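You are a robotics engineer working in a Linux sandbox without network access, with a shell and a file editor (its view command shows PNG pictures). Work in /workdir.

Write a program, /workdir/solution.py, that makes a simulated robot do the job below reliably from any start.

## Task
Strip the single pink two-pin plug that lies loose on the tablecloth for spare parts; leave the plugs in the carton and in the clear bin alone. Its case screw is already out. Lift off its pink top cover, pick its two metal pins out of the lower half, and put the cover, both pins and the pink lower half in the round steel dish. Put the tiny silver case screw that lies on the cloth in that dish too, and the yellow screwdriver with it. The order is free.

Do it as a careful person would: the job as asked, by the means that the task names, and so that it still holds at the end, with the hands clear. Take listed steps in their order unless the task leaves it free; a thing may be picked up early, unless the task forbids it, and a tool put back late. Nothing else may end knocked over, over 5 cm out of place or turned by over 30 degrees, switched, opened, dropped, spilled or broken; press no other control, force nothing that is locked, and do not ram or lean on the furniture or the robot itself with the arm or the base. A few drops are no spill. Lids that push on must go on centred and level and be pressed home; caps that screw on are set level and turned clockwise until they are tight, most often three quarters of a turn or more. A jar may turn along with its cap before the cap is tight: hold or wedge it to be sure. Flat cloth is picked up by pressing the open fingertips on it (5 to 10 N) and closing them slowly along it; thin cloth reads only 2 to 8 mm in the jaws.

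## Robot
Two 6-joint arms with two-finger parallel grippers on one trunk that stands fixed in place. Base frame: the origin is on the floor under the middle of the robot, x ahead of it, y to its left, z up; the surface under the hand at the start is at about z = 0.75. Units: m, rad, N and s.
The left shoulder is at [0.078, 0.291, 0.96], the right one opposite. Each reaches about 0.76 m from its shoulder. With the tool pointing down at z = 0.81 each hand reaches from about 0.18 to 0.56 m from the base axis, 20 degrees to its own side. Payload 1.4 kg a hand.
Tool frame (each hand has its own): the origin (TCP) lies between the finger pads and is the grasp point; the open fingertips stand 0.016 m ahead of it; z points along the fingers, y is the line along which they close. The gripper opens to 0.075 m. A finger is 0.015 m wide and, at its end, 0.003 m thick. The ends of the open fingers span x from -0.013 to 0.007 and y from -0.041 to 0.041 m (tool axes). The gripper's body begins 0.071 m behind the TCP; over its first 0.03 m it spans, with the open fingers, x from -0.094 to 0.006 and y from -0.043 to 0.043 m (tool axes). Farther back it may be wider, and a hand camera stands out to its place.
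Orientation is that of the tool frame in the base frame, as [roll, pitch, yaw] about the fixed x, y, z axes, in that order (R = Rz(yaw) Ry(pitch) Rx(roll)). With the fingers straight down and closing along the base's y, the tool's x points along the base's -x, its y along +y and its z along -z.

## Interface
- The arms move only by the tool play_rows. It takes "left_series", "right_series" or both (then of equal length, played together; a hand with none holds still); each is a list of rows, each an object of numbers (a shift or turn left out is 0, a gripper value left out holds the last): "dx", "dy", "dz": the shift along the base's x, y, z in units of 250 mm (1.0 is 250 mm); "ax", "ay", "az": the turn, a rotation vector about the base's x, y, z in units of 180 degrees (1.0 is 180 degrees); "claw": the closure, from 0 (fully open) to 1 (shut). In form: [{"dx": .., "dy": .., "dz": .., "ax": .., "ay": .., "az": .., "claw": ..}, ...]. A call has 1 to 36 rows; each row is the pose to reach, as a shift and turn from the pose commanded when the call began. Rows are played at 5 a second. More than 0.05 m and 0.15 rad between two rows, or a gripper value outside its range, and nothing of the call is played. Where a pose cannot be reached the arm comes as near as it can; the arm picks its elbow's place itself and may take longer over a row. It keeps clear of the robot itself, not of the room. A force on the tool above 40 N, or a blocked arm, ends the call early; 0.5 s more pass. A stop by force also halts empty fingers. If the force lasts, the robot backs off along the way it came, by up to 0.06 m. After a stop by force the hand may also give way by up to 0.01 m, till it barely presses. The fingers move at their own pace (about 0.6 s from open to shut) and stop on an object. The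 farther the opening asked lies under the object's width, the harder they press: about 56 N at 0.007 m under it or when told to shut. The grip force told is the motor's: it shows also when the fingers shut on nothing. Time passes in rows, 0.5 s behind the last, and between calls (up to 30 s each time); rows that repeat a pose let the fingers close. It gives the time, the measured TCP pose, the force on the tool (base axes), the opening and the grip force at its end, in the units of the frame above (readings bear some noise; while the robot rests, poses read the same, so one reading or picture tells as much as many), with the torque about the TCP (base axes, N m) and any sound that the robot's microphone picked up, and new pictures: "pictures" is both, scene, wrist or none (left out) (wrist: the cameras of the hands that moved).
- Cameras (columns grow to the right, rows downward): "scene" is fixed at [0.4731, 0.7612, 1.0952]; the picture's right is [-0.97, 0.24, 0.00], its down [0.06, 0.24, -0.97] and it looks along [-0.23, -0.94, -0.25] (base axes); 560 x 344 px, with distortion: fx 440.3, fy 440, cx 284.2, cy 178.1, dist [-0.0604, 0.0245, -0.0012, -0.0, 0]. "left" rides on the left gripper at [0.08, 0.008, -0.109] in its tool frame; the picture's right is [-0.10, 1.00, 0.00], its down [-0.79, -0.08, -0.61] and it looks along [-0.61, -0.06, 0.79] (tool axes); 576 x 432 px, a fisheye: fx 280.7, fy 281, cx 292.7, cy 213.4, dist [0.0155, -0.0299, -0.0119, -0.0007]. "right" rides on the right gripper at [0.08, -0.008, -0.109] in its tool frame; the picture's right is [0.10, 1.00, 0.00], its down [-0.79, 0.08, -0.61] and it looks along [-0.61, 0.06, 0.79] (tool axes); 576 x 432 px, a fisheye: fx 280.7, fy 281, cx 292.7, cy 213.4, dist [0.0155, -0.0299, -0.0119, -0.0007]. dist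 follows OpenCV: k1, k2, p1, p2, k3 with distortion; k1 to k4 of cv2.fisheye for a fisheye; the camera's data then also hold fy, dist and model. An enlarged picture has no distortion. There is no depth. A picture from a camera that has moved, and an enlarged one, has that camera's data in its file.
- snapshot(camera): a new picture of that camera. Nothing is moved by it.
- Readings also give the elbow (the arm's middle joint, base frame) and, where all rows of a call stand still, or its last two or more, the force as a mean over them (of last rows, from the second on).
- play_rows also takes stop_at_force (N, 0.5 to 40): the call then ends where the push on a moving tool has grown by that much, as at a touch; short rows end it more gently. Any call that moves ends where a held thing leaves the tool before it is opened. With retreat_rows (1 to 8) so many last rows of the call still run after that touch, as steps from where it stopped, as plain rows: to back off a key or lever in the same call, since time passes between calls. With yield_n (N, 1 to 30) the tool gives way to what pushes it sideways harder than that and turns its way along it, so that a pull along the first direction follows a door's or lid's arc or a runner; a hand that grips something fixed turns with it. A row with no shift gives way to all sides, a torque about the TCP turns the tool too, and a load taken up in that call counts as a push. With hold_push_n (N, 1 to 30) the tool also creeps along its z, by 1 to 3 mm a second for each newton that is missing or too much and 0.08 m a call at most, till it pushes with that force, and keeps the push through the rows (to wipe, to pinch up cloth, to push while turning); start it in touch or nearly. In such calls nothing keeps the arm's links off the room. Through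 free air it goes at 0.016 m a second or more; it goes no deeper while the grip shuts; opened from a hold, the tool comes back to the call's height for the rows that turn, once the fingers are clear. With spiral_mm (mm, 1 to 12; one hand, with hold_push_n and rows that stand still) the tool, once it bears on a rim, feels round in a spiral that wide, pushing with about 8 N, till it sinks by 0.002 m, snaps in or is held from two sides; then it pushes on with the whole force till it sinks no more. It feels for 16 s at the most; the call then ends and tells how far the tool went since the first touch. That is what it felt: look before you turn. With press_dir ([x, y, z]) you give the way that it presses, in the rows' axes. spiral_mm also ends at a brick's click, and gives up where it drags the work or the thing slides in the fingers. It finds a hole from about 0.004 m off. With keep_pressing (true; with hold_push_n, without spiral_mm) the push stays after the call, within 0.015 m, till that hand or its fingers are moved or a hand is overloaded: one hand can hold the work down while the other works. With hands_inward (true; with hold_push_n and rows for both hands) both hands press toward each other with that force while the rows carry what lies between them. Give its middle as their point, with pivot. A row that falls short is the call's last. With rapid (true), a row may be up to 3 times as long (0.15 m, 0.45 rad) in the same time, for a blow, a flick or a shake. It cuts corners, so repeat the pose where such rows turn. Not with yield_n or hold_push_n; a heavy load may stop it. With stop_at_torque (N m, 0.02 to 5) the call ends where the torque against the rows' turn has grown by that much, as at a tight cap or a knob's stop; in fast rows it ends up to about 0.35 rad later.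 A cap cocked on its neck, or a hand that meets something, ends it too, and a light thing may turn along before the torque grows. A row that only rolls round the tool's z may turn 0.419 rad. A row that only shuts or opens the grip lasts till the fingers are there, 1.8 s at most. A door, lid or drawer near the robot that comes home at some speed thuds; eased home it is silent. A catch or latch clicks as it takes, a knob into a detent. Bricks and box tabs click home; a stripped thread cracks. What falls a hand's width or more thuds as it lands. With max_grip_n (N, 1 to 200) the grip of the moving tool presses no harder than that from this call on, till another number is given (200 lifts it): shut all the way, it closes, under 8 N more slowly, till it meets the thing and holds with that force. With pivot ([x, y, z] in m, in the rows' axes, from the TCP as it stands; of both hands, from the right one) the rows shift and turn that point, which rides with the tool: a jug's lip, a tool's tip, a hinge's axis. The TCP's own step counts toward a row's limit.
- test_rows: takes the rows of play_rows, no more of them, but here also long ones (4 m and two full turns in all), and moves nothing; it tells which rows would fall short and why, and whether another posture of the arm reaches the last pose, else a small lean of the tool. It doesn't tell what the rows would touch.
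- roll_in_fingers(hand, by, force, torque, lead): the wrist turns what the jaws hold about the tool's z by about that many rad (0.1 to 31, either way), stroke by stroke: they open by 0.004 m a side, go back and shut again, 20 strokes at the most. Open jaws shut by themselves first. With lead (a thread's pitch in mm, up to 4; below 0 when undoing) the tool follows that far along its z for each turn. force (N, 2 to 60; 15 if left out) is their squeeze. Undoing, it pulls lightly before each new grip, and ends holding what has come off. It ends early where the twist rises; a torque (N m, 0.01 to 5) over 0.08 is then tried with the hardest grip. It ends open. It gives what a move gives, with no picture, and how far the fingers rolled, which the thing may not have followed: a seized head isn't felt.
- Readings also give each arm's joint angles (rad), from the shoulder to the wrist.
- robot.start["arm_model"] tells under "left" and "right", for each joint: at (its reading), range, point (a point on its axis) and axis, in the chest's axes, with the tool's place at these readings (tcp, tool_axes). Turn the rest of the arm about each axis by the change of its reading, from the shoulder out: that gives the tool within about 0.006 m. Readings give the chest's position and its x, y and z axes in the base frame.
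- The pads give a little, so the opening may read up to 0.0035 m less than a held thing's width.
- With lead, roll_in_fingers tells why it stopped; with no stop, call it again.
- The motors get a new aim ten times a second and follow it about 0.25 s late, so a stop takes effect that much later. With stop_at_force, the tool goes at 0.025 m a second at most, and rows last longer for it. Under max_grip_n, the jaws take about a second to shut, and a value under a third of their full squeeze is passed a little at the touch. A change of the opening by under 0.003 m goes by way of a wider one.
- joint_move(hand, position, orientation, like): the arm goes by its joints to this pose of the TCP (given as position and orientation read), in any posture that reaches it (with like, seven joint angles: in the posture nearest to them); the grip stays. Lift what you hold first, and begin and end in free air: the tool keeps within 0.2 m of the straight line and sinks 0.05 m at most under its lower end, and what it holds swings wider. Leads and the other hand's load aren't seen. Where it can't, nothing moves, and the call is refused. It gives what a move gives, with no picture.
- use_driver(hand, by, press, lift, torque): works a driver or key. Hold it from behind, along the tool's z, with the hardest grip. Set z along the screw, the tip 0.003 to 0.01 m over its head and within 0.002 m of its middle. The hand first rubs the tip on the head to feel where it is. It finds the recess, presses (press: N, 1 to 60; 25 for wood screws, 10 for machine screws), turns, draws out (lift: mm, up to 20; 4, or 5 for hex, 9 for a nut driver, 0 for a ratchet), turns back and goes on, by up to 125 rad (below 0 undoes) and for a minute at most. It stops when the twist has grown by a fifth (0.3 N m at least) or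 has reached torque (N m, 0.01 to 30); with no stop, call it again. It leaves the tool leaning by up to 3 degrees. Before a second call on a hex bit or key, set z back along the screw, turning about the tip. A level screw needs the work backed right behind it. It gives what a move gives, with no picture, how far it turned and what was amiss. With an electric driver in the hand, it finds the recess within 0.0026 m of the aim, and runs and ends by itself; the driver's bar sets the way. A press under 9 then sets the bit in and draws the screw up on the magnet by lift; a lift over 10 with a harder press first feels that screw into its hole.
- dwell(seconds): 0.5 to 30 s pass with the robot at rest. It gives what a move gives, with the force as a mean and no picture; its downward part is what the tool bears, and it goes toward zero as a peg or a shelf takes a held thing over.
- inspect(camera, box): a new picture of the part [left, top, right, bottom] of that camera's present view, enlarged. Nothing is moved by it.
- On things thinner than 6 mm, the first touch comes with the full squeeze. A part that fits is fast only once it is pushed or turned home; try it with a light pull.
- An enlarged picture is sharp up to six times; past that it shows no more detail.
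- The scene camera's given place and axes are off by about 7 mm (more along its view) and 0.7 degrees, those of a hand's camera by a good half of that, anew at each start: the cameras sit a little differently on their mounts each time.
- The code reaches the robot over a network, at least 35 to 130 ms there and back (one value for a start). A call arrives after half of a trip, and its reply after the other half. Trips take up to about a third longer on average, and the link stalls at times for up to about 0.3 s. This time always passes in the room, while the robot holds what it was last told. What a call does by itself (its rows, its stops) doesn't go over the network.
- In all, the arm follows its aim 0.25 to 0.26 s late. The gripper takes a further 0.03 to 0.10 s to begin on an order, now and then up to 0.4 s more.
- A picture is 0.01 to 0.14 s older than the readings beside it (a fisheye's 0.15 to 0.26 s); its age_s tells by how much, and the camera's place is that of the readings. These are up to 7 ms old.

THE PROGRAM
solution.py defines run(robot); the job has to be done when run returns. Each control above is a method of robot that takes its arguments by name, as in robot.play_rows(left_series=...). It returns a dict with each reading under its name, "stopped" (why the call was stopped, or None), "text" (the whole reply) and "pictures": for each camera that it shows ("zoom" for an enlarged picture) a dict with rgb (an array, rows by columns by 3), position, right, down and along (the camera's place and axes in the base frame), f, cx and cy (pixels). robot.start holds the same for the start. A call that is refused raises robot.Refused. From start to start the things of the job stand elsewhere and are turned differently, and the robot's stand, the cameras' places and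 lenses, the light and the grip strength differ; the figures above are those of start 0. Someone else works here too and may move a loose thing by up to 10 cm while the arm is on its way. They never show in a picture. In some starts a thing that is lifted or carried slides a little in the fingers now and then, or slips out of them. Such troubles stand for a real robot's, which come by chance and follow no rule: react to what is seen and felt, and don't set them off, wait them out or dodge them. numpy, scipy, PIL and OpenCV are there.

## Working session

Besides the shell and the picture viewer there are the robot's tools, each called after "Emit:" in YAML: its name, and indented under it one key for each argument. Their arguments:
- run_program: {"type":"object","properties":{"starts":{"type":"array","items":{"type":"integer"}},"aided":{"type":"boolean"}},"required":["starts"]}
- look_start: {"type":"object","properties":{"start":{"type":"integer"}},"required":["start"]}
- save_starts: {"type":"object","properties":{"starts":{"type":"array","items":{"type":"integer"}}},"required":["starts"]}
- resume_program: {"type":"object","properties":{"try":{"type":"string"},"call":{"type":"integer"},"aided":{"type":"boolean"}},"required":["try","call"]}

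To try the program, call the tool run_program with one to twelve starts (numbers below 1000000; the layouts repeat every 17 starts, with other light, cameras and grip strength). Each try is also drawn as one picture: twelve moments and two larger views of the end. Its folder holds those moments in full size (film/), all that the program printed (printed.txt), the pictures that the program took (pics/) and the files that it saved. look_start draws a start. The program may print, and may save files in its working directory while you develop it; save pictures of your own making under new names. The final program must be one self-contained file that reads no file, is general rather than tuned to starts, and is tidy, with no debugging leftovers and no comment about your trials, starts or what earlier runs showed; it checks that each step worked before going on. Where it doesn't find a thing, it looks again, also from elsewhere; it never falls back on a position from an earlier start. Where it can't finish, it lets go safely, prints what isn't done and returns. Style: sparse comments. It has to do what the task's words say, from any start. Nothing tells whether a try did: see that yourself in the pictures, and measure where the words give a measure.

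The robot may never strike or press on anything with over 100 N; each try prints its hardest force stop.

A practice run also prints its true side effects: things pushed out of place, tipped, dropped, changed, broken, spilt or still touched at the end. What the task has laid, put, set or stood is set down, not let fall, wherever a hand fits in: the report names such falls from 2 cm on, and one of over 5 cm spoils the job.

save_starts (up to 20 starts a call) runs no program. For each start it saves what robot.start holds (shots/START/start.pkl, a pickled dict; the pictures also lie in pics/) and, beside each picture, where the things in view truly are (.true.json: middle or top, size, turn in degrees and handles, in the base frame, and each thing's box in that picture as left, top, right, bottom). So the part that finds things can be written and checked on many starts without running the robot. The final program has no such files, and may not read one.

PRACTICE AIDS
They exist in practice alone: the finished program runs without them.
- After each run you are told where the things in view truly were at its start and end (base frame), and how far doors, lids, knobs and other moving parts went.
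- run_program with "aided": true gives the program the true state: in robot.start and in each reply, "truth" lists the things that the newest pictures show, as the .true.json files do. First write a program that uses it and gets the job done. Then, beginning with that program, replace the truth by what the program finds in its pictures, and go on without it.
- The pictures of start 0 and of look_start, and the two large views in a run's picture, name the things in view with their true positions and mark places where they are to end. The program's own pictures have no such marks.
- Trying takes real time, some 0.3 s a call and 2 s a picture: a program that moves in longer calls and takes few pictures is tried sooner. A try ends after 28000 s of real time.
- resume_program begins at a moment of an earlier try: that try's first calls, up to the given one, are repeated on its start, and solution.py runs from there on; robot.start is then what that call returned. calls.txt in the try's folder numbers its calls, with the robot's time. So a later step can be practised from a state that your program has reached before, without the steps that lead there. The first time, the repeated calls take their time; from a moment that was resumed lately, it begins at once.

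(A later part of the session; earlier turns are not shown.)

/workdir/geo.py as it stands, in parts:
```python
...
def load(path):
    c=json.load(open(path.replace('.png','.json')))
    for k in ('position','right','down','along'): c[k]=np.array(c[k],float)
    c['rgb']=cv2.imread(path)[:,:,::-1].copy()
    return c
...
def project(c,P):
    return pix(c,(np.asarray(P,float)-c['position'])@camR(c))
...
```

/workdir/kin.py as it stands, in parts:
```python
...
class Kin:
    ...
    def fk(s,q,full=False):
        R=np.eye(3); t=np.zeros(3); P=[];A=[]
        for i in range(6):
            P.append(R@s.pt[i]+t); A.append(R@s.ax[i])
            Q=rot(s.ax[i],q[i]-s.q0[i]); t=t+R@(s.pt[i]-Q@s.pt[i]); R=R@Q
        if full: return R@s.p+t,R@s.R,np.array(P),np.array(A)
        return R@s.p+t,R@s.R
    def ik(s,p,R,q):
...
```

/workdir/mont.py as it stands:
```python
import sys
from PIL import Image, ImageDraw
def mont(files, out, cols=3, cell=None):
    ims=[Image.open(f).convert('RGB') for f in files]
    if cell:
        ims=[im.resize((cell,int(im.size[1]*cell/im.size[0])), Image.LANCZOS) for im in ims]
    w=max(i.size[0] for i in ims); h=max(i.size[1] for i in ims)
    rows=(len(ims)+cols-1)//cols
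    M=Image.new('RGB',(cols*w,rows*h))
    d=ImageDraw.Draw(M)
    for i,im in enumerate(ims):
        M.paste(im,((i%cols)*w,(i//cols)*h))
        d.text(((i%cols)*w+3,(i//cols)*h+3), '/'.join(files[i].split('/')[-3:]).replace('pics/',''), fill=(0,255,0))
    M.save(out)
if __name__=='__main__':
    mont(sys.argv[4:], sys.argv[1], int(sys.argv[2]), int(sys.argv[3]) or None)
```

View /workdir/pics/a.png

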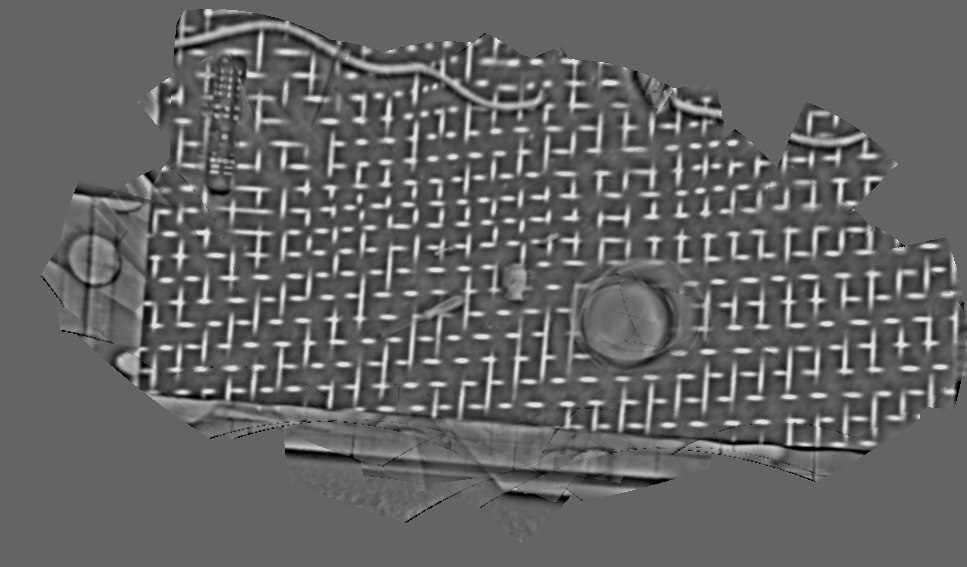

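```bash
cd /workdir; python3 slam.py runs/003_start0 2>/dev/null | tail -3; cat > ba.py <<'EOF'
import numpy as np, pickle, sys
from scipy.spatial.transform import Rotation as Rot
from scipy.optimize import least_squares
from kin import *
np.set_printoptions(precision=2, suppress=True, linewidth=200)
V,pairs,start=pickle.load(open(sys.argv[1]+'/slam.pkl','rb'))
Z=0.75
I=np.concatenate([[p[0]]*len(p[2]) for p in pairs]); Jx=np.concatenate([[p[1]]*len(p[2]) for p in pairs])
A=np.concatenate([p[2] for p in pairs]); B=np.concatenate([p[3] for p in pairs]); n=len(V)
print(n,len(A))
R=np.array([v['R'] for v in V]); T=np.array([v['t'] for v in V]); R0=np.array([v['R0'] for v in V]); T0=np.array([v['t0'] for v in V])
def gp(R,T,i,d):
    e=np.einsum('nij,nj->ni',R[i],d); s=(Z-T[i,2])/e[:,2]; w=e*s[:,None]; P=T[i]+w
    M=np.zeros((len(i),2,3)); M[:,0,0]=M[:,1,1]=1; M[:,:,2]=-e[:,:2]/e[:,2:]
    W=np.stack([np.cross(np.eye(3)[k],w) for k in range(3)],-1)
    return P[:,:2],np.concatenate([M@W,M],2)
for it in range(15):
    a,Ja=gp(R,T,I,A); b,Jb=gp(R,T,Jx,B); r=a-b; e=np.linalg.norm(r,axis=1)
    w=1/(0.0003**2+e**2)
    H=np.zeros((n,n,6,6)); g=np.zeros((n,6))
    # scale-invariant: remove the shrink gradient
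    for i,Ji,si in ((I,Ja,1),(Jx,Jb,-1)):
        np.add.at(g,i,si*w[:,None]*np.einsum('nij,ni->nj',Ji,r))
        for j,Jj,sj in ((I,Ja,1),(Jx,Jb,-1)):
            np.add.at(H,(i,j),si*sj*w[:,None,None]*np.einsum('nij,nik->njk',Ji,Jj))
    g[:,5]-=(w*e*e).sum()/(T[:,2]-Z).sum()
    for i in range(n):
        W=np.r_[[1/0.03**2]*3,[1/0.005**2]*3]
        H[i,i]+=np.diag(W); g[i]+=W*np.r_[Rot.from_matrix(R[i]@R0[i].T).as_rotvec(),T[i]-T0[i]]
    x=-np.linalg.solve(H.transpose(0,2,1,3).reshape(6*n,6*n),g.ravel()).reshape(n,6)
    R=Rot.from_rotvec(x[:,:3]).as_matrix()@R; T=T+x[:,3:]
print('median',np.median(e)*1000)
K={h:Kin(start,h) for h in ('left','right')}
out=[]
for i,v in enumerate(V):
    h=v['hand']; r=v['r']; p=np.array(r[h+'_position']); Rt=Rot.from_euler('xyz',r[h+'_orientation']).as_matrix()
    Rt2=R[i]@R0[i].T@Rt; p2=T[i]+R[i]@R0[i].T@(p-T0[i])
    q=np.array(r[h+'_joint angles'])[J]; q=K[h].ik(p,Rt,q)
    out.append(dict(h=h,q=q,p=p,Rt=Rt,p2=p2,Rt2=Rt2,R=R[i],T=T[i],R0=R0[i],T0=T0[i],F=r[h+'_force'],M=r[h+'_wrist_torque']))
    print(h[0],p,'dp',(p2-p)*1000,'rot',np.degrees(Rot.from_matrix(R[i]@R0[i].T).as_rotvec()),'dq',np.degrees(K[h].ik(p2,Rt2,q)-q))
pickle.dump((out,start),open(sys.argv[1]+'/ba.pkl','wb'))
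EOF
python3 ba.py runs/003_start3; python3 ba.py runs/003_start0
```

```text
left 126 0.32 [-31.3 -21.2  -4.8] [-1.08  2.72 -0.86] 0.9
left 138 0.43 [-18.9 -27.6 -12. ] [-1.22  1.08 -0.8 ] 1.3
left 185 0.27 [-14.7  -3.8  -3.8] [ 1.17  2.22 -0.8 ] 1.1
30 6147
median 0.15924282002315127
r [ 0.3  -0.14  1.01] dp [-2.87  8.35 -1.72] rot [ 1.5  -3.27  3.89] dq [ 2.16 -2.71  3.11 -3.99  0.3  -1.74]
l [0.3  0.14 0.98] dp [7.06 0.28 1.31] rot [-0.59 -1.79  0.23] dq [-0.48 -0.4  -0.09 -1.36  0.36 -0.26]
r [ 0.3  -0.2   0.95] dp [-2.43  6.72 -1.86] rot [ 1.11 -3.47  4.04] dq [ 2.   -3.07  3.27 -3.83  0.14 -2.04]
r [ 0.37 -0.06  0.95] dp [-1.76  7.34 -4.34] rot [ 1.72 -3.2   3.92] dq [ 1.45 -3.21  5.68 -5.98  0.47 -2.46]
r [ 0.44 -0.1   0.86] dp [-4.21  5.25  0.06] rot [ 0.42 -2.27  4.01] dq [ 1.13 -2.49  4.2  -4.59  0.29 -3.03]
r [ 0.47 -0.06  0.84] dp [-0.3   3.34 -0.13] rot [ 0.17 -2.96  3.64] dq [ 0.84 -2.56  4.85 -5.33  0.66 -3.09]
r [ 0.52 -0.05  0.83] dp [-1.22  3.99  2.47] rot [-0.89 -2.83  3.62] dq [ 0.95 -2.1   4.1  -4.82  0.79 -3.49]
r [ 0.57 -0.    0.84] dp [-0.88  4.86  8.15] rot [-1.55 -4.66  2.99] dq [ 1.08 -2.14  3.95 -5.08  1.19 -4.02]
r [ 0.44 -0.08  0.83] dp [ 2.08  8.17 -0.73] rot [ 1.78 -4.12  3.5 ] dq [ 0.96 -2.6   4.91 -6.18  0.13 -2.66]
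r [ 0.32 -0.08  0.83] dp [-0.62  8.73  0.35] rot [ 0.85 -3.35  3.8 ] dq [ 1.92 -1.47  2.28 -4.    0.94 -2.2 ]
r [ 0.33 -0.08  0.81] dp [-2.09  7.34  0.66] rot [ 0.55 -2.87  3.87] dq [ 1.81 -1.39  2.27 -3.81  0.87 -2.37]
r [ 0.32 -0.35  0.83] dp [-1.77 -2.14  2.05] rot [-1.55 -3.82  3.95] dq [-0.05 -3.93  4.04 -3.95 -0.29 -4.07]
r [ 0.47 -0.36  0.84] dp [-4.87 -4.84  2.78] rot [-1.3  -3.23  3.76] dq [-0.48 -3.92  5.98 -5.97 -0.28 -4.33]
r [ 0.42 -0.1   0.84] dp [-0.94  4.24  0.81] rot [ 0.18 -3.16  3.83] dq [ 1.1  -2.23  3.7  -4.67  0.59 -3.  ]
l [0.3  0.2  0.95] dp [8.04 2.59 1.6 ] rot [-0.6  -1.83  0.32] dq [-1.   -0.38 -0.24 -1.3   0.01 -0.68]
l [0.4  0.1  0.95] dp [8.02 0.82 1.35] rot [-0.61 -1.68  0.32] dq [-0.52 -0.18 -0.27 -1.33  0.22 -0.21]
l [0.41 0.14 0.95] dp [9.1  0.17 0.23] rot [-0.47 -1.95  0.24] dq [-0.38  0.13 -0.73 -1.38  0.28 -0.12]
l [0.39 0.08 0.95] dp [ 8.75 -0.13 -0.36] rot [-0.47 -1.8   0.25] dq [-0.39  0.11 -0.54 -1.37  0.46 -0.11]
l [0.39 0.14 0.87] dp [ 3.6  -5.97  3.01] rot [-0.62 -1.32 -0.08] dq [ 0.59 -0.27 -0.25 -1.    0.15  0.5 ]
l [0.46 0.13 0.86] dp [5.26 4.12 4.07] rot [-0.62 -1.74 -0.14] dq [-0.74 -1.29  1.28 -2.03 -0.06 -0.9 ]
l [0.49 0.09 0.84] dp [7.93 1.2  3.35] rot [-0.63 -1.55  0.19] dq [-0.5  -0.29 -0.11 -1.3   0.03 -0.33]
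l [0.54 0.08 0.83] dp [5.34 0.83 4.83] rot [-0.83 -1.08 -0.18] dq [-0.47 -0.52  0.18 -1.09 -0.53 -0.47]
l [0.59 0.04 0.84] dp [ 2.43 -2.67  8.23] rot [-0.68 -1.14 -0.33] dq [ 0.06 -0.73  0.12 -0.71 -0.26 -0.11]
l [0.46 0.11 0.83] dp [ 1.18 -5.37  2.61] rot [-0.49 -1.08  0.26] dq [ 0.57 -0.63  0.5  -1.25  0.1   0.84]
l [0.34 0.11 0.83] dp [ 6.38 -1.56  2.98] rot [-0.83 -1.43  0.15] dq [-0.32 -0.44 -0.04 -1.16  0.04 -0.19]
l [0.34 0.11 0.8 ] dp [6.74 1.8  3.53] rot [-0.79 -1.59  0.01] dq [-0.78 -0.92  0.56 -1.5   0.01 -0.8 ]
l [0.34 0.38 0.84] dp [9.34 3.7  4.83] rot [-0.53 -1.97 -0.02] dq [-0.78  0.   -1.14 -0.55 -1.25 -0.5 ]
l [0.49 0.38 0.84] dp [8.03 8.32 5.02] rot [-0.55 -2.03  0.09] dq [-1.21  0.01 -1.03 -0.94 -1.2  -0.86]
l [0.49 0.39 0.84] dp [ 6.65 -1.49  4.58] rot [-0.54 -1.5   0.31] dq [ 0.04 -0.25 -0.62 -0.61 -0.78  0.44]
l [0.44 0.14 0.84] dp [7.92 1.71 4.37] rot [-0.81 -1.67  0.04] dq [-0.69 -0.58  0.04 -1.37 -0.27 -0.6 ]
28 6364
median 0.17317041161436736
r [ 0.31 -0.12  0.98] dp [ 3.77  0.22 -1.8 ] rot [ 1.66 -2.18  0.08] dq [-0.42 -1.84  2.44 -3.32 -0.29 -0.5 ]
l [0.29 0.16 0.98] dp [-0.76  4.31 -2.55] rot [ 1.28  1.5  -1.12] dq [-0.25  1.27 -0.63  1.28  0.47 -1.36]
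r [ 0.3  -0.2   0.95] dp [ 6.35 -0.32 -0.89] rot [ 1.48 -2.48  0.17] dq [-0.76 -1.29  1.27 -2.79 -0.62 -0.92]
r [ 0.4  -0.1   0.95] dp [ 3.04 -1.36 -1.67] rot [ 1.57 -2.23 -0.05] dq [-0.5  -2.63  4.31 -4.38 -0.4  -0.44]
r [ 0.42 -0.13  0.95] dp [ 3.54 -0.49 -3.2 ] rot [ 1.22 -2.65 -0.07] dq [-0.29 -2.91  5.09 -5.09 -0.14 -0.23]
r [ 0.39 -0.08  0.95] dp [ 2.88 -0.56 -2.92] rot [ 1.52 -2.31  0.01] dq [-0.31 -2.94  5.11 -4.92 -0.15 -0.33]
r [ 0.39 -0.13  0.87] dp [4.14 0.02 1.49] rot [ 1.59 -1.64  0.41] dq [-0.59 -1.21  1.49 -2.37 -0.83 -0.85]
r [ 0.46 -0.12  0.86] dp [0.59 0.99 1.71] rot [ 1.48 -2.4   0.47] dq [-0.07 -2.52  3.93 -4.3  -0.47 -0.49]
r [ 0.49 -0.08  0.84] dp [ 0.79 -2.88  1.23] rot [ 1.61 -1.98  0.1 ] dq [-0.54 -2.94  5.18 -4.8  -0.68 -0.49]
r [ 0.54 -0.08  0.83] dp [-1.35 -0.77  2.57] rot [ 1.74 -1.87  0.73] dq [-0.31 -2.75  5.06 -4.9  -1.1  -0.62]
r [ 0.58 -0.03  0.84] dp [-3.67 -2.04  5.02] rot [ 1.56 -1.65  1.08] dq [-0.4  -2.57  4.81 -4.38 -1.5  -0.59]
r [ 0.46 -0.11  0.83] dp [ 4.51 -0.86  1.36] rot [ 1.45 -1.44 -0.01] dq [-0.61 -1.07  1.61 -2.34 -0.75 -0.53]
r [ 0.34 -0.11  0.83] dp [ 5.28 -1.66  2.48] rot [ 1.82 -1.72  0.29] dq [-1.01 -1.5   1.65 -2.59 -0.86 -1.11]
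r [ 0.34 -0.1   0.81] dp [ 3.51 -2.32  2.79] rot [ 1.84 -1.99  0.35] dq [-0.87 -2.    2.53 -3.35 -0.69 -1.1 ]
r [ 0.34 -0.38  0.84] dp [ 9.93 -2.85  3.85] rot [ 0.7  -2.83  0.42] dq [-0.87 -0.44 -0.24 -1.78 -1.74 -0.86]
r [ 0.44 -0.12  0.84] dp [ 2.55 -1.33  2.46] rot [ 1.72 -2.15  0.37] dq [-0.61 -2.05  2.97 -3.65 -0.92 -0.76]
l [0.3  0.2  0.95] dp [-2.21  2.97 -1.43] rot [ 0.75  1.65 -1.06] dq [-0.15  1.1  -0.6   1.3   0.18 -1.2 ]
l [0.4  0.1  0.95] dp [-0.63  7.47 -2.33] rot [ 1.19  1.53 -1.07] dq [-0.61  1.2  -1.15  1.86  0.38 -1.67]
l [0.42 0.13 0.95] dp [-1.53  5.17 -1.51] rot [ 0.89  1.45 -1.25] dq [-0.3   1.22 -1.39  1.88  0.39 -1.52]
l [0.39 0.08 0.95] dp [ 0.6   7.57 -2.4 ] rot [ 1.19  1.33 -1.14] dq [-0.61  1.43 -1.57  1.95  0.55 -1.71]
l [0.49 0.09 0.84] dp [-3.36 11.08 -3.29] rot [ 1.94  1.9  -1.05] dq [-0.68  0.87 -0.92  2.38  0.53 -1.9 ]
l [0.54 0.09 0.83] dp [-5.16 10.79 -6.61] rot [ 2.19  2.15 -1.16] dq [-0.6   0.69 -0.3   2.07  0.21 -2.07]
l [0.34 0.12 0.83] dp [ 4.25  8.66 -3.62] rot [ 1.88  1.41 -1.09] dq [-1.16  1.94 -1.9   2.15  0.32 -2.38]
l [0.34 0.11 0.8 ] dp [-0.85  9.38 -2.14] rot [ 2.1   1.62 -1.1 ] dq [-0.8   1.03 -1.11  2.31  0.49 -2.06]
l [0.34 0.39 0.84] dp [-6.94 -7.16 -2.09] rot [-0.46  1.66 -1.28] dq [ 0.99 -0.05  0.51  1.28 -0.03 -0.29]
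l [0.49 0.39 0.84] dp [-16.73  -5.94  -2.08] rot [-0.47  2.53 -1.17] dq [ 0.35 -1.31  2.57  1.23 -0.13 -0.82]
l [0.49 0.39 0.84] dp [-1.07 -4.63 -2.06] rot [-0.77  1.3  -0.85] dq [ 0.37  1.11 -1.44  1.86 -0.53 -0.45]
l [0.44 0.14 0.84] dp [-4.14  8.42 -2.71] rot [ 1.63  1.89 -1.15] dq [-0.53  0.76 -0.71  2.16  0.37 -1.81]
```

```bash
cd /workdir; cat > fit.py <<'EOF'
import numpy as np, pickle, sys
from scipy.spatial.transform import Rotation as Rot
from scipy.optimize import least_squares
from kin import *
np.set_printoptions(precision=2, suppress=True, linewidth=200)
out,start=pickle.load(open(sys.argv[1]+'/ba.pkl','rb'))
K={h:Kin(start,h) for h in ('left','right')}
def grav(k,q):
    p,R,P,A=k.fk(q,True)
    C=[P[0],(P[1]+P[2])/2,(P[2]+P[3])/2,(P[3]+P[4])/2,P[5],P[5]+R[:,2]*0.04]; m=[0,1.3,1.0,0.45,0.4,0.6]
    return np.array([sum(A[i]@np.cross(C[j]-P[i],[0,0,-9.81*m[j]]) for j in range(i,6)) for i in range(6)])
for o in out: o['g']=grav(K[o['h']],o['q'])
for mode in ('off','sag','harm','sag+harm','sag+base'):
    def res(x,show=False):
        E=[]
        for o in out:
            y=x[4:40] if o['h']=='left' else x[40:76]
            q=o['q']+y[:6]
            if 'sag' in mode: q=q+y[12:18]*o['g']*np.array([1,.2,.2,1,1,1])
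            dq=o['q']-K[o['h']].q0
            if 'harm' in mode: q=q+y[18:24]*np.sin(dq)+y[24:30]*(1-np.cos(dq))
            p,R=K[o['h']].fk(q)
            if 'base' in mode:
                B=Rot.from_rotvec(y[30:33]).as_matrix(); c=K[o['h']].pt[0]; p=c+B@(p-c)+y[33:36]*.2; R=B@R
            Rc=R@o['Rt'].T@o['R0']@Rot.from_rotvec(y[6:9]*.2).as_matrix(); Tc=p+R@(o['Rt'].T@(o['T0']-o['p'])+y[9:12]*.1)
            G=Rot.from_rotvec([0,0,x[2]]).as_matrix(); c=np.array([.4,0,.75])
            T=c+(1+x[3])*G@(o['T']-c)+[x[0],x[1],0]
            E.append(np.r_[(T-Tc)*1000,np.degrees(Rot.from_matrix(G@o['R']@Rc.T).as_rotvec())*4])
        if show: return np.array(E)
        return np.r_[np.ravel(E),x/0.04*.5]
    s=least_squares(res,np.zeros(76)); E=res(s.x,True)
    print(mode,'rms',np.sqrt((E**2).mean(0))/[1,1,1,4,4,4],'gauge',s.x[:4]*[1000,1000,57.3,100])
    for y in (s.x[4:40],s.x[40:76]): print('   off',np.degrees(y[:6]),'mount',np.degrees(y[6:9]*.2),y[9:12]*100,'sag',np.degrees(y[12:18]),'h',np.degrees(y[18:30]) if 'harm' in mode else y[30:]*57.3)
EOF
python3 fit.py runs/003_start3; python3 fit.py runs/003_start0
```

```text
off rms [0.59 0.99 0.57 0.31 0.22 0.17] gauge [10.63  2.32  1.33 -0.14]
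   off [-0.92  0.04  0.07 -1.49  0.03  0.54] mount [-0.35 -0.07 -0.06] [-7.    0.47 -1.2 ] sag [-0.  0.  0. -0.  0. -0.] h [ 0. -0. -0. -0. -0. -0.]
   off [ 0.55  0.17 -0.31 -3.07 -0.19 -4.66] mount [-0.29 -0.03 -0.2 ] [-0.32  0.72  1.65] sag [0. 0. 0. 0. 0. 0.] h [0. 0. 0. 0. 0. 0.]
sag rms [0.58 0.99 0.52 0.29 0.18 0.16] gauge [10.5   2.44  1.34 -0.13]
   off [-0.96 -0.3   0.56 -1.22 -0.06  0.51] mount [-0.61  0.01 -0.01] [-7.03  0.36  0.29] sag [ 0.    0.16 -0.72  0.59  2.47  0.  ] h [-0.  0.  0. -0. -0.  0.]
   off [ 0.56 -0.27  0.61 -2.92 -0.21 -4.64] mount [-0.46 -0.08 -0.24] [-0.47  0.73  2.56] sag [ 0.    0.23 -1.07  0.38  1.75 -0.  ] h [0. 0. 0. 0. 0. 0.]
harm rms [0.52 0.96 0.53 0.29 0.19 0.16] gauge [10.36  2.5   1.36 -0.11]
   off [-0.94 -0.2  -0.04 -1.16 -0.09  0.54] mount [-0.6   0.04 -0.  ] [-7.16  0.44  0.39] sag [-0.  0. -0.  0. -0. -0.] h [-0.05  0.06  0.16 -0.22 -1.41  0.1  -0.48  1.16 -0.08  0.23  0.7   0.07]
   off [ 0.6   0.   -0.39 -2.98 -0.24 -4.68] mount [-0.42 -0.09 -0.24] [-0.37  0.76  2.59] sag [-0. -0. -0. -0. -0.  0.] h [-0.57  0.27 -0.06 -0.28 -0.92 -0.02 -1.77 -0.03  0.15 -0.01  1.65  0.1 ]
sag+harm rms [0.5  0.93 0.45 0.29 0.17 0.16] gauge [10.98  2.39  1.36  0.02]
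   off [-0.98 -0.32  0.57 -1.04 -0.07  0.51] mount [-0.65  0.01 -0.02] [-7.2   0.44  0.19] sag [ 0.    0.17 -0.88  1.26  1.01  0.  ] h [-0.08 -0.06  0.39  0.32 -1.03  0.11 -0.53  1.11  0.04 -0.82  0.74  0.09]
   off [ 0.53  0.54  2.16 -2.86 -0.23 -4.72] mount [-0.46 -0.06 -0.24] [-0.19  0.72  2.24] sag [ 0.   -0.31 -2.82  0.89  0.86 -0.  ] h [-0.61  0.26 -0.01  0.13 -0.61 -0.03 -1.94  2.32 -0.77 -0.34  1.85  0.07]
sag+base rms [0.39 0.66 0.38 0.06 0.1  0.12] gauge [ 9.34  0.53  1.   -0.4 ]
   off [-0.35  0.77  0.21 -1.57 -0.43  0.47] mount [-0.43 -0.05 -0.11] [-7.67  0.78 -0.11] sag [-0.    0.17  0.06  0.39  2.5  -0.  ] h [ 0.06 -1.35  0.35  0.43 -0.26 -0.08]
   off [ 0.09  0.5  -0.04 -3.39 -0.76 -4.51] mount [-0.4  -0.06 -0.25] [-0.92 -0.05  3.18] sag [-0.    0.08  0.19  0.25  1.87  0.  ] h [-0.3  -0.83  0.09 -0.54  0.26  0.46]
off rms [0.57 0.98 0.59 0.24 0.2  0.16] gauge [-0.82 15.3   0.79  1.89]
   off [-2.    0.12  0.26  2.07 -0.14 -2.48] mount [-0.51  0.27  0.09] [ 3.94  7.21 -2.8 ] sag [ 0. -0.  0. -0.  0.  0.] h [-0.  0.  0. -0. -0. -0.]
   off [ 1.37  0.28 -0.52 -1.92 -0.25  0.35] mount [-0.39  0.22  0.3 ] [ 2.29 -2.44 -4.37] sag [0. 0. 0. 0. 0. 0.] h [0. 0. 0. 0. 0. 0.]
sag rms [0.54 0.98 0.51 0.21 0.1  0.14] gauge [-1.35 15.28  0.8   1.79]
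   off [-2.01 -0.08  0.28  2.3  -0.26 -2.47] mount [-0.77  0.37  0.17] [ 4.01  6.95 -0.85] sag [-0.    0.08 -0.25  0.97  2.6  -0.  ] h [ 0.  0. -0.  0. -0. -0.]
   off [ 1.39 -0.16 -0.13 -1.73 -0.33  0.37] mount [-0.62  0.15  0.24] [ 2.18 -2.32 -2.75] sag [ 0.    0.18 -0.49  0.56  2.21 -0.  ] h [0. 0. 0. 0. 0. 0.]
harm rms [0.49 0.92 0.45 0.22 0.1  0.14] gauge [-1.64 15.29  0.82  1.64]
   off [-1.99 -0.05  0.16  2.27 -0.36 -2.41] mount [-0.75  0.47  0.24] [ 3.92  6.91 -0.51] sag [ 0. -0.  0. -0.  0.  0.] h [-0.35 -0.21 -0.07 -1.11 -1.52  0.3  -0.96  0.89  0.23 -1.16  0.74  0.3 ]
   off [ 1.37  0.1  -0.46 -1.92 -0.35  0.38] mount [-0.55  0.13  0.22] [ 2.25 -2.33 -2.7 ] sag [ 0. -0.  0.  0. -0.  0.] h [-0.7   0.07 -0.23 -0.58 -1.04  0.02 -0.8   0.   -0.18 -0.04  0.83  0.1 ]
sag+harm rms [0.48 0.9  0.43 0.22 0.1  0.14] gauge [-1.31 15.27  0.83  1.71]
   off [-2.01  0.19 -0.2   2.32 -0.33 -2.41] mount [-0.77  0.45  0.22] [ 3.83  6.91 -0.6 ] sag [-0.   -0.18  0.3   0.51  0.74 -0.  ] h [-0.35  0.19  0.09 -0.69 -1.17  0.34 -1.    0.79  0.27 -1.04  0.71  0.34]
   off [ 1.34  0.21  0.9  -1.87 -0.34  0.34] mount [-0.57  0.15  0.24] [ 2.31 -2.34 -2.9 ] sag [ 0.   -0.02 -1.51  0.59  0.93 -0.  ] h [-0.74 -0.03 -0.19 -0.26 -0.64  0.02 -0.89  0.88 -0.71 -0.28  0.88  0.09]
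sag+base rms [0.37 0.51 0.36 0.07 0.08 0.11] gauge [-1.85 12.9   0.34  1.8 ]
   off [-0.8   0.71  0.21  1.94 -0.43 -2.5 ] mount [-0.45  0.22  0.04] [ 3.86  7.28 -1.6 ] sag [ 0.    0.13  0.05  0.75  2.75 -0.  ] h [ 0.1  -1.06  0.8   0.64  0.07  0.03]
   off [ 0.49  0.95 -0.43 -2.28 -0.91  0.54] mount [-0.48  0.13  0.22] [ 2.18 -2.72 -1.59] sag [-0.    0.11  0.21  0.46  2.09  0.  ] h [-0.17 -1.1   0.49 -0.62 -0.22  0.93]
```

```bash
cd /workdir
cat > exp_core.py <<'EOF'
import numpy as np, cv2, pickle
from scipy.spatial.transform import Rotation as Rot
EOF
sed -n '3,$p' kin.py >> exp_core.py; sed -n '/^def camR/,/^def ortho/p' geo.py | head -n -1 >> exp_core.py; cat >> exp_core.py <<'EOF'
np.set_printoptions(precision=1, suppress=True, linewidth=200)
DOWN=np.diag([-1.,1,-1])
def ori(yaw,tilt=0):
    return Rot.from_euler('z',yaw,degrees=True).as_matrix()@Rot.from_euler('y',-tilt,degrees=True).as_matrix()@DOWN
class Arm:
    def __init__(s,robot,h):
        s.robot=robot; s.h=h; s.k=Kin(robot.start,h); s.read(robot.start); s.cmd=(s.p,s.R); s.qc=s.q.copy()
        b=np.array([4,14,11,9,5,5])*1e-3; s.lag=np.array([b,-b]); s.log=[]
    def read(s,r):
        s.r=r; s.p=np.array(r[s.h+'_position']); s.R=Rot.from_euler('xyz',r[s.h+'_orientation']).as_matrix()
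        s.q=s.k.ik(s.p,s.R,np.array(r[s.h+'_joint angles'])[J])
    def play(s,Q,claw=None,**kw):
        rows=[]
        for q in Q:
            p,R=s.k.fk(q); a=(p-s.cmd[0])*4; b=Rot.from_matrix(R@s.cmd[1].T).as_rotvec()/np.pi
            rows.append(dict(dx=a[0],dy=a[1],dz=a[2],ax=b[0],ay=b[1],az=b[2]))
            if claw is not None: rows[-1]['claw']=claw
        kw.setdefault('pictures','none')
        r=s.robot.play_rows(**{s.h+'_series':rows},**kw); q0=s.q
        s.cmd=(p,R); s.qc=Q[-1]; s.read(r); s.log.append((np.array(Q),q0,s.q,r))
        if r['stopped']: print(r['text'])
        return r
    def go(s,p,R,step=0.03,hold=1,**kw):
        d=np.array(p)-s.p; w=Rot.from_matrix(R@s.R.T).as_rotvec()
        n=int(max(1,np.ceil(np.linalg.norm(d)/step),np.ceil(np.linalg.norm(w)/0.1)))
        q=s.q; Q=[]; off=s.qc-s.q
        for i in range(1,n+1):
            q1=s.k.ik(s.p+d*i/n,Rot.from_rotvec(w*i/n).as_matrix()@s.R,q)
            assert (q1>s.k.lim[:,0]+.03).all() and (q1<s.k.lim[:,1]-.03).all(),(q1,p)
            dq=q1-q; off=np.where(dq>5e-4,s.lag[0],np.where(dq<-5e-4,s.lag[1],off)); q=q1; Q.append(q+off)
        return s.play(Q+Q[-1:]*hold,**kw)
    def zoom(s,cam,P,half,name=None):
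        u=project(cam,P)
        return s.robot.inspect(camera=name or s.h,box=[int(u[0]-half),int(u[1]-half),int(u[0]+half),int(u[1]+half)])
EOF
cat > exp.py <<'EOF'
def run(robot):
    T={}
    for t in robot.start['truth']: T.setdefault(t['name'],t)
    L,Rt=Arm(robot,'left'),Arm(robot,'right')
    sc=robot.start['pictures']['scene']
    Rt.zoom(sc,T['steel parts dish']['centre'],60,'scene')
    Rt.zoom(sc,T['yellow screwdriver']['centre'],50,'scene')
    L.go([0.25,0.35,0.98],ori(0))
    for yaw in (0,45,90,-45):
        r=Rt.go([0.33,0.0,0.83],ori(yaw),pictures='both')
        Rt.zoom(sc,Rt.p+[0,0,0.025],55,'scene')
    r=Rt.go([0.33,0.0,0.83],ori(0),pictures='both')
    cam=r['pictures']['right']
    for y in (-0.0375,0.0375): Rt.zoom(cam,Rt.p+Rt.R@[0,y,0.01],45)
    Rt.go(Rt.p,Rt.R,claw=1,hold=4,pictures='both')
    Rt.zoom(cam,Rt.p+Rt.R@[0,0,0.01],45); Rt.zoom(sc,Rt.p+[0,0,0.01],30,'scene')
    Rt.go(Rt.p,Rt.R,claw=.75,hold=4,pictures='wrist'); print(Rt.r['text'])
    Rt.zoom(cam,Rt.p+Rt.R@[0,0,0.01],45)
    rng=np.random.default_rng(0)
    for k in range(12):
        p=np.array([0.38,0,0.84])+rng.uniform(-1,1,3)*[0.05,0.05,0.02]; R=ori(rng.uniform(-30,30)); E=[]
        for i in range(5):
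            Rt.go(p,R,step=0.02,hold=1); E.append((Rt.p-p)*1000)
        print(*E)
    r=robot.joint_move(hand='right',position=[0.33,-0.05,0.86],orientation=[3.1416,0,3.1416]); print(r['text'])
    pickle.dump(dict(log=Rt.log,start=robot.start),open('log.pkl','wb'))
EOF
cat exp_core.py exp.py > solution.py
```

```text
(no output)
```

Emit:
run_program:
  starts: [12]
  aided: true

```text
start 12: the program crashed; ended at 28 s after 24 calls; force stops 0; side effects: none; picture: runs/004_start12/film.png
truly, at the start (base frame, m): plug cover middle [0.494, 0.05, 0.762], turned -90.0 degrees; parts dish top [0.428, -0.091, 0.764], turned 1.0 degrees; plug pin middle [0.563, 0.091, 0.754], turned -121.0 degrees; plug pin middle [0.401, 0.1, 0.754], turned 4.0 degrees; upper-row plug middle [0.494, 0.05, 0.754], turned -90.0 degrees; yellow screwdriver middle [0.568, 0.201, 0.759], turned -129.0 degrees; steel parts dish middle [0.428, -0.091, 0.771], turned 1.0 degrees
truly, at the end (base frame, m): plug cover middle [0.494, 0.05, 0.762], turned -90.0 degrees; parts dish top [0.428, -0.091, 0.764], turned 1.0 degrees; plug pin middle [0.563, 0.091, 0.754], turned -121.0 degrees; plug pin middle [0.401, 0.1, 0.754], turned 4.0 degrees; upper-row plug middle [0.494, 0.05, 0.754], turned -90.0 degrees; case screw middle [0.303, 0.029, 0.757], turned -48.0 degrees; yellow screwdriver middle [0.568, 0.201, 0.759], turned -129.0 degrees; steel parts dish middle [0.428, -0.091, 0.771], turned 1.0 degrees; terminal screw middle [0.402, 0.09, 0.758], turned to 0.0 degrees (shut 720.0, open 0.0)
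truly, parts that move: terminal screw turns from 720 (shut) to 0 (open) degrees: 0 at the start, 0 to 0 on the way, 0 at the end
t: 22.2
left_position: [0.2489, 0.3505, 0.9792]
left_orientation: [3.138, 0.004, -3.14]
left_force: [2.4, 0.6, 0.2]
left_mean force: [2.38, -0.29, 1.16]
left_wrist_torque: [-0.01, 0.05, -0.01]
left_gripper_width: 0.0751
left_grip_force: 0.1
left_joint angles: [-0.211, -0.133, 0.0, 1.951, 1.318, 1.573, -0.209]
left_elbow: [0.0454, 0.2977, 1.2241]
right_position: [0.3291, -0.0008, 0.8301]
right_orientation: [-3.138, -0.009, -3.14]
right_force: [-0.1, 0.4, 1.2]
right_mean force: [0.6, 0.32, -0.08]
right_wrist_torque: [0.0, -0.01, 0.0]
right_gripper_width: 0.0189
right_grip_force: 0.0
right_joint angles: [0.761, 0.738, 0.0, 1.417, 0.995, 1.567, 0.759]
right_elbow: [0.2021, -0.1651, 1.1561]
right joints allow a turn about the tool's z of: [1.222, -2.967]
chest position: [0.0001, 0.0, 0.96]
chest axes: [[1.0, 0.0, 0.0], [0.0, 1.0, 0.0], [0.0, 0.0, 1.0]]
[-0.5 -1.  -0.6] [ 0.1 -0.3 -1.3] [-1.3 -1.2 -0.2] [ 2.6  1.6 -0.1] [-3.  -2.5 -2.7]
Traceback (most recent call last):
  File "solution.py", line 103, in run
    Rt.go(p,R,step=0.02,hold=1); E.append((Rt.p-p)*1000)
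    ~~~~~^^^^^^^^^^^^^^^^^^^^^^
  File "solution.py", line 75, in go
    assert (q1>s.k.lim[:,0]+.03).all() and (q1<s.k.lim[:,1]-.03).all(),(q1,p)
           ^^^^^^^^^^^^^^^^^^^^^^^^^^^^^^^^^^^^^^^^^^^^^^^^^^^^^^^^^^^
AssertionError: (array([0.7, 1.4, 0.2, 1.6, 1.6, 0.5]), array([0.4, 0. , 0.8]))
```

```bash
cd /workdir; R=$(ls -d runs/* | tail -1); echo $R; grep -v "^left\|chest" $R/printed.txt; ls $R/pics/*zoom.png;  python3 mont.py pics/a.png 3 560 $R/pics/*zoom.png
```

```text
runs/004_start12
t: 22.2
right_position: [0.3291, -0.0008, 0.8301]
right_orientation: [-3.138, -0.009, -3.14]
right_force: [-0.1, 0.4, 1.2]
right_mean force: [0.6, 0.32, -0.08]
right_wrist_torque: [0.0, -0.01, 0.0]
right_gripper_width: 0.0189
right_grip_force: 0.0
right_joint angles: [0.761, 0.738, 0.0, 1.417, 0.995, 1.567, 0.759]
right_elbow: [0.2021, -0.1651, 1.1561]
right joints allow a turn about the tool's z of: [1.222, -2.967]
[-0.5 -1.  -0.6] [ 0.1 -0.3 -1.3] [-1.3 -1.2 -0.2] [ 2.6  1.6 -0.1] [-3.  -2.5 -2.7]
Traceback (most recent call last):
  File "solution.py", line 103, in run
    Rt.go(p,R,step=0.02,hold=1); E.append((Rt.p-p)*1000)
    ~~~~~^^^^^^^^^^^^^^^^^^^^^^
  File "solution.py", line 75, in go
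    assert (q1>s.k.lim[:,0]+.03).all() and (q1<s.k.lim[:,1]-.03).all(),(q1,p)
           ^^^^^^^^^^^^^^^^^^^^^^^^^^^^^^^^^^^^^^^^^^^^^^^^^^^^^^^^^^^
AssertionError: (array([0.7, 1.4, 0.2, 1.6, 1.6, 0.5]), array([0.4, 0. , 0.8]))
runs/004_start12/pics/001_zoom.png
runs/004_start12/pics/002_zoom.png
runs/004_start12/pics/005_zoom.png
runs/004_start12/pics/007_zoom.png
runs/004_start12/pics/009_zoom.png
runs/004_start12/pics/011_zoom.png
runs/004_start12/pics/013_zoom.png
runs/004_start12/pics/014_zoom.png
runs/004_start12/pics/016_zoom.png
runs/004_start12/pics/017_zoom.png
runs/004_start12/pics/019_zoom.png
```

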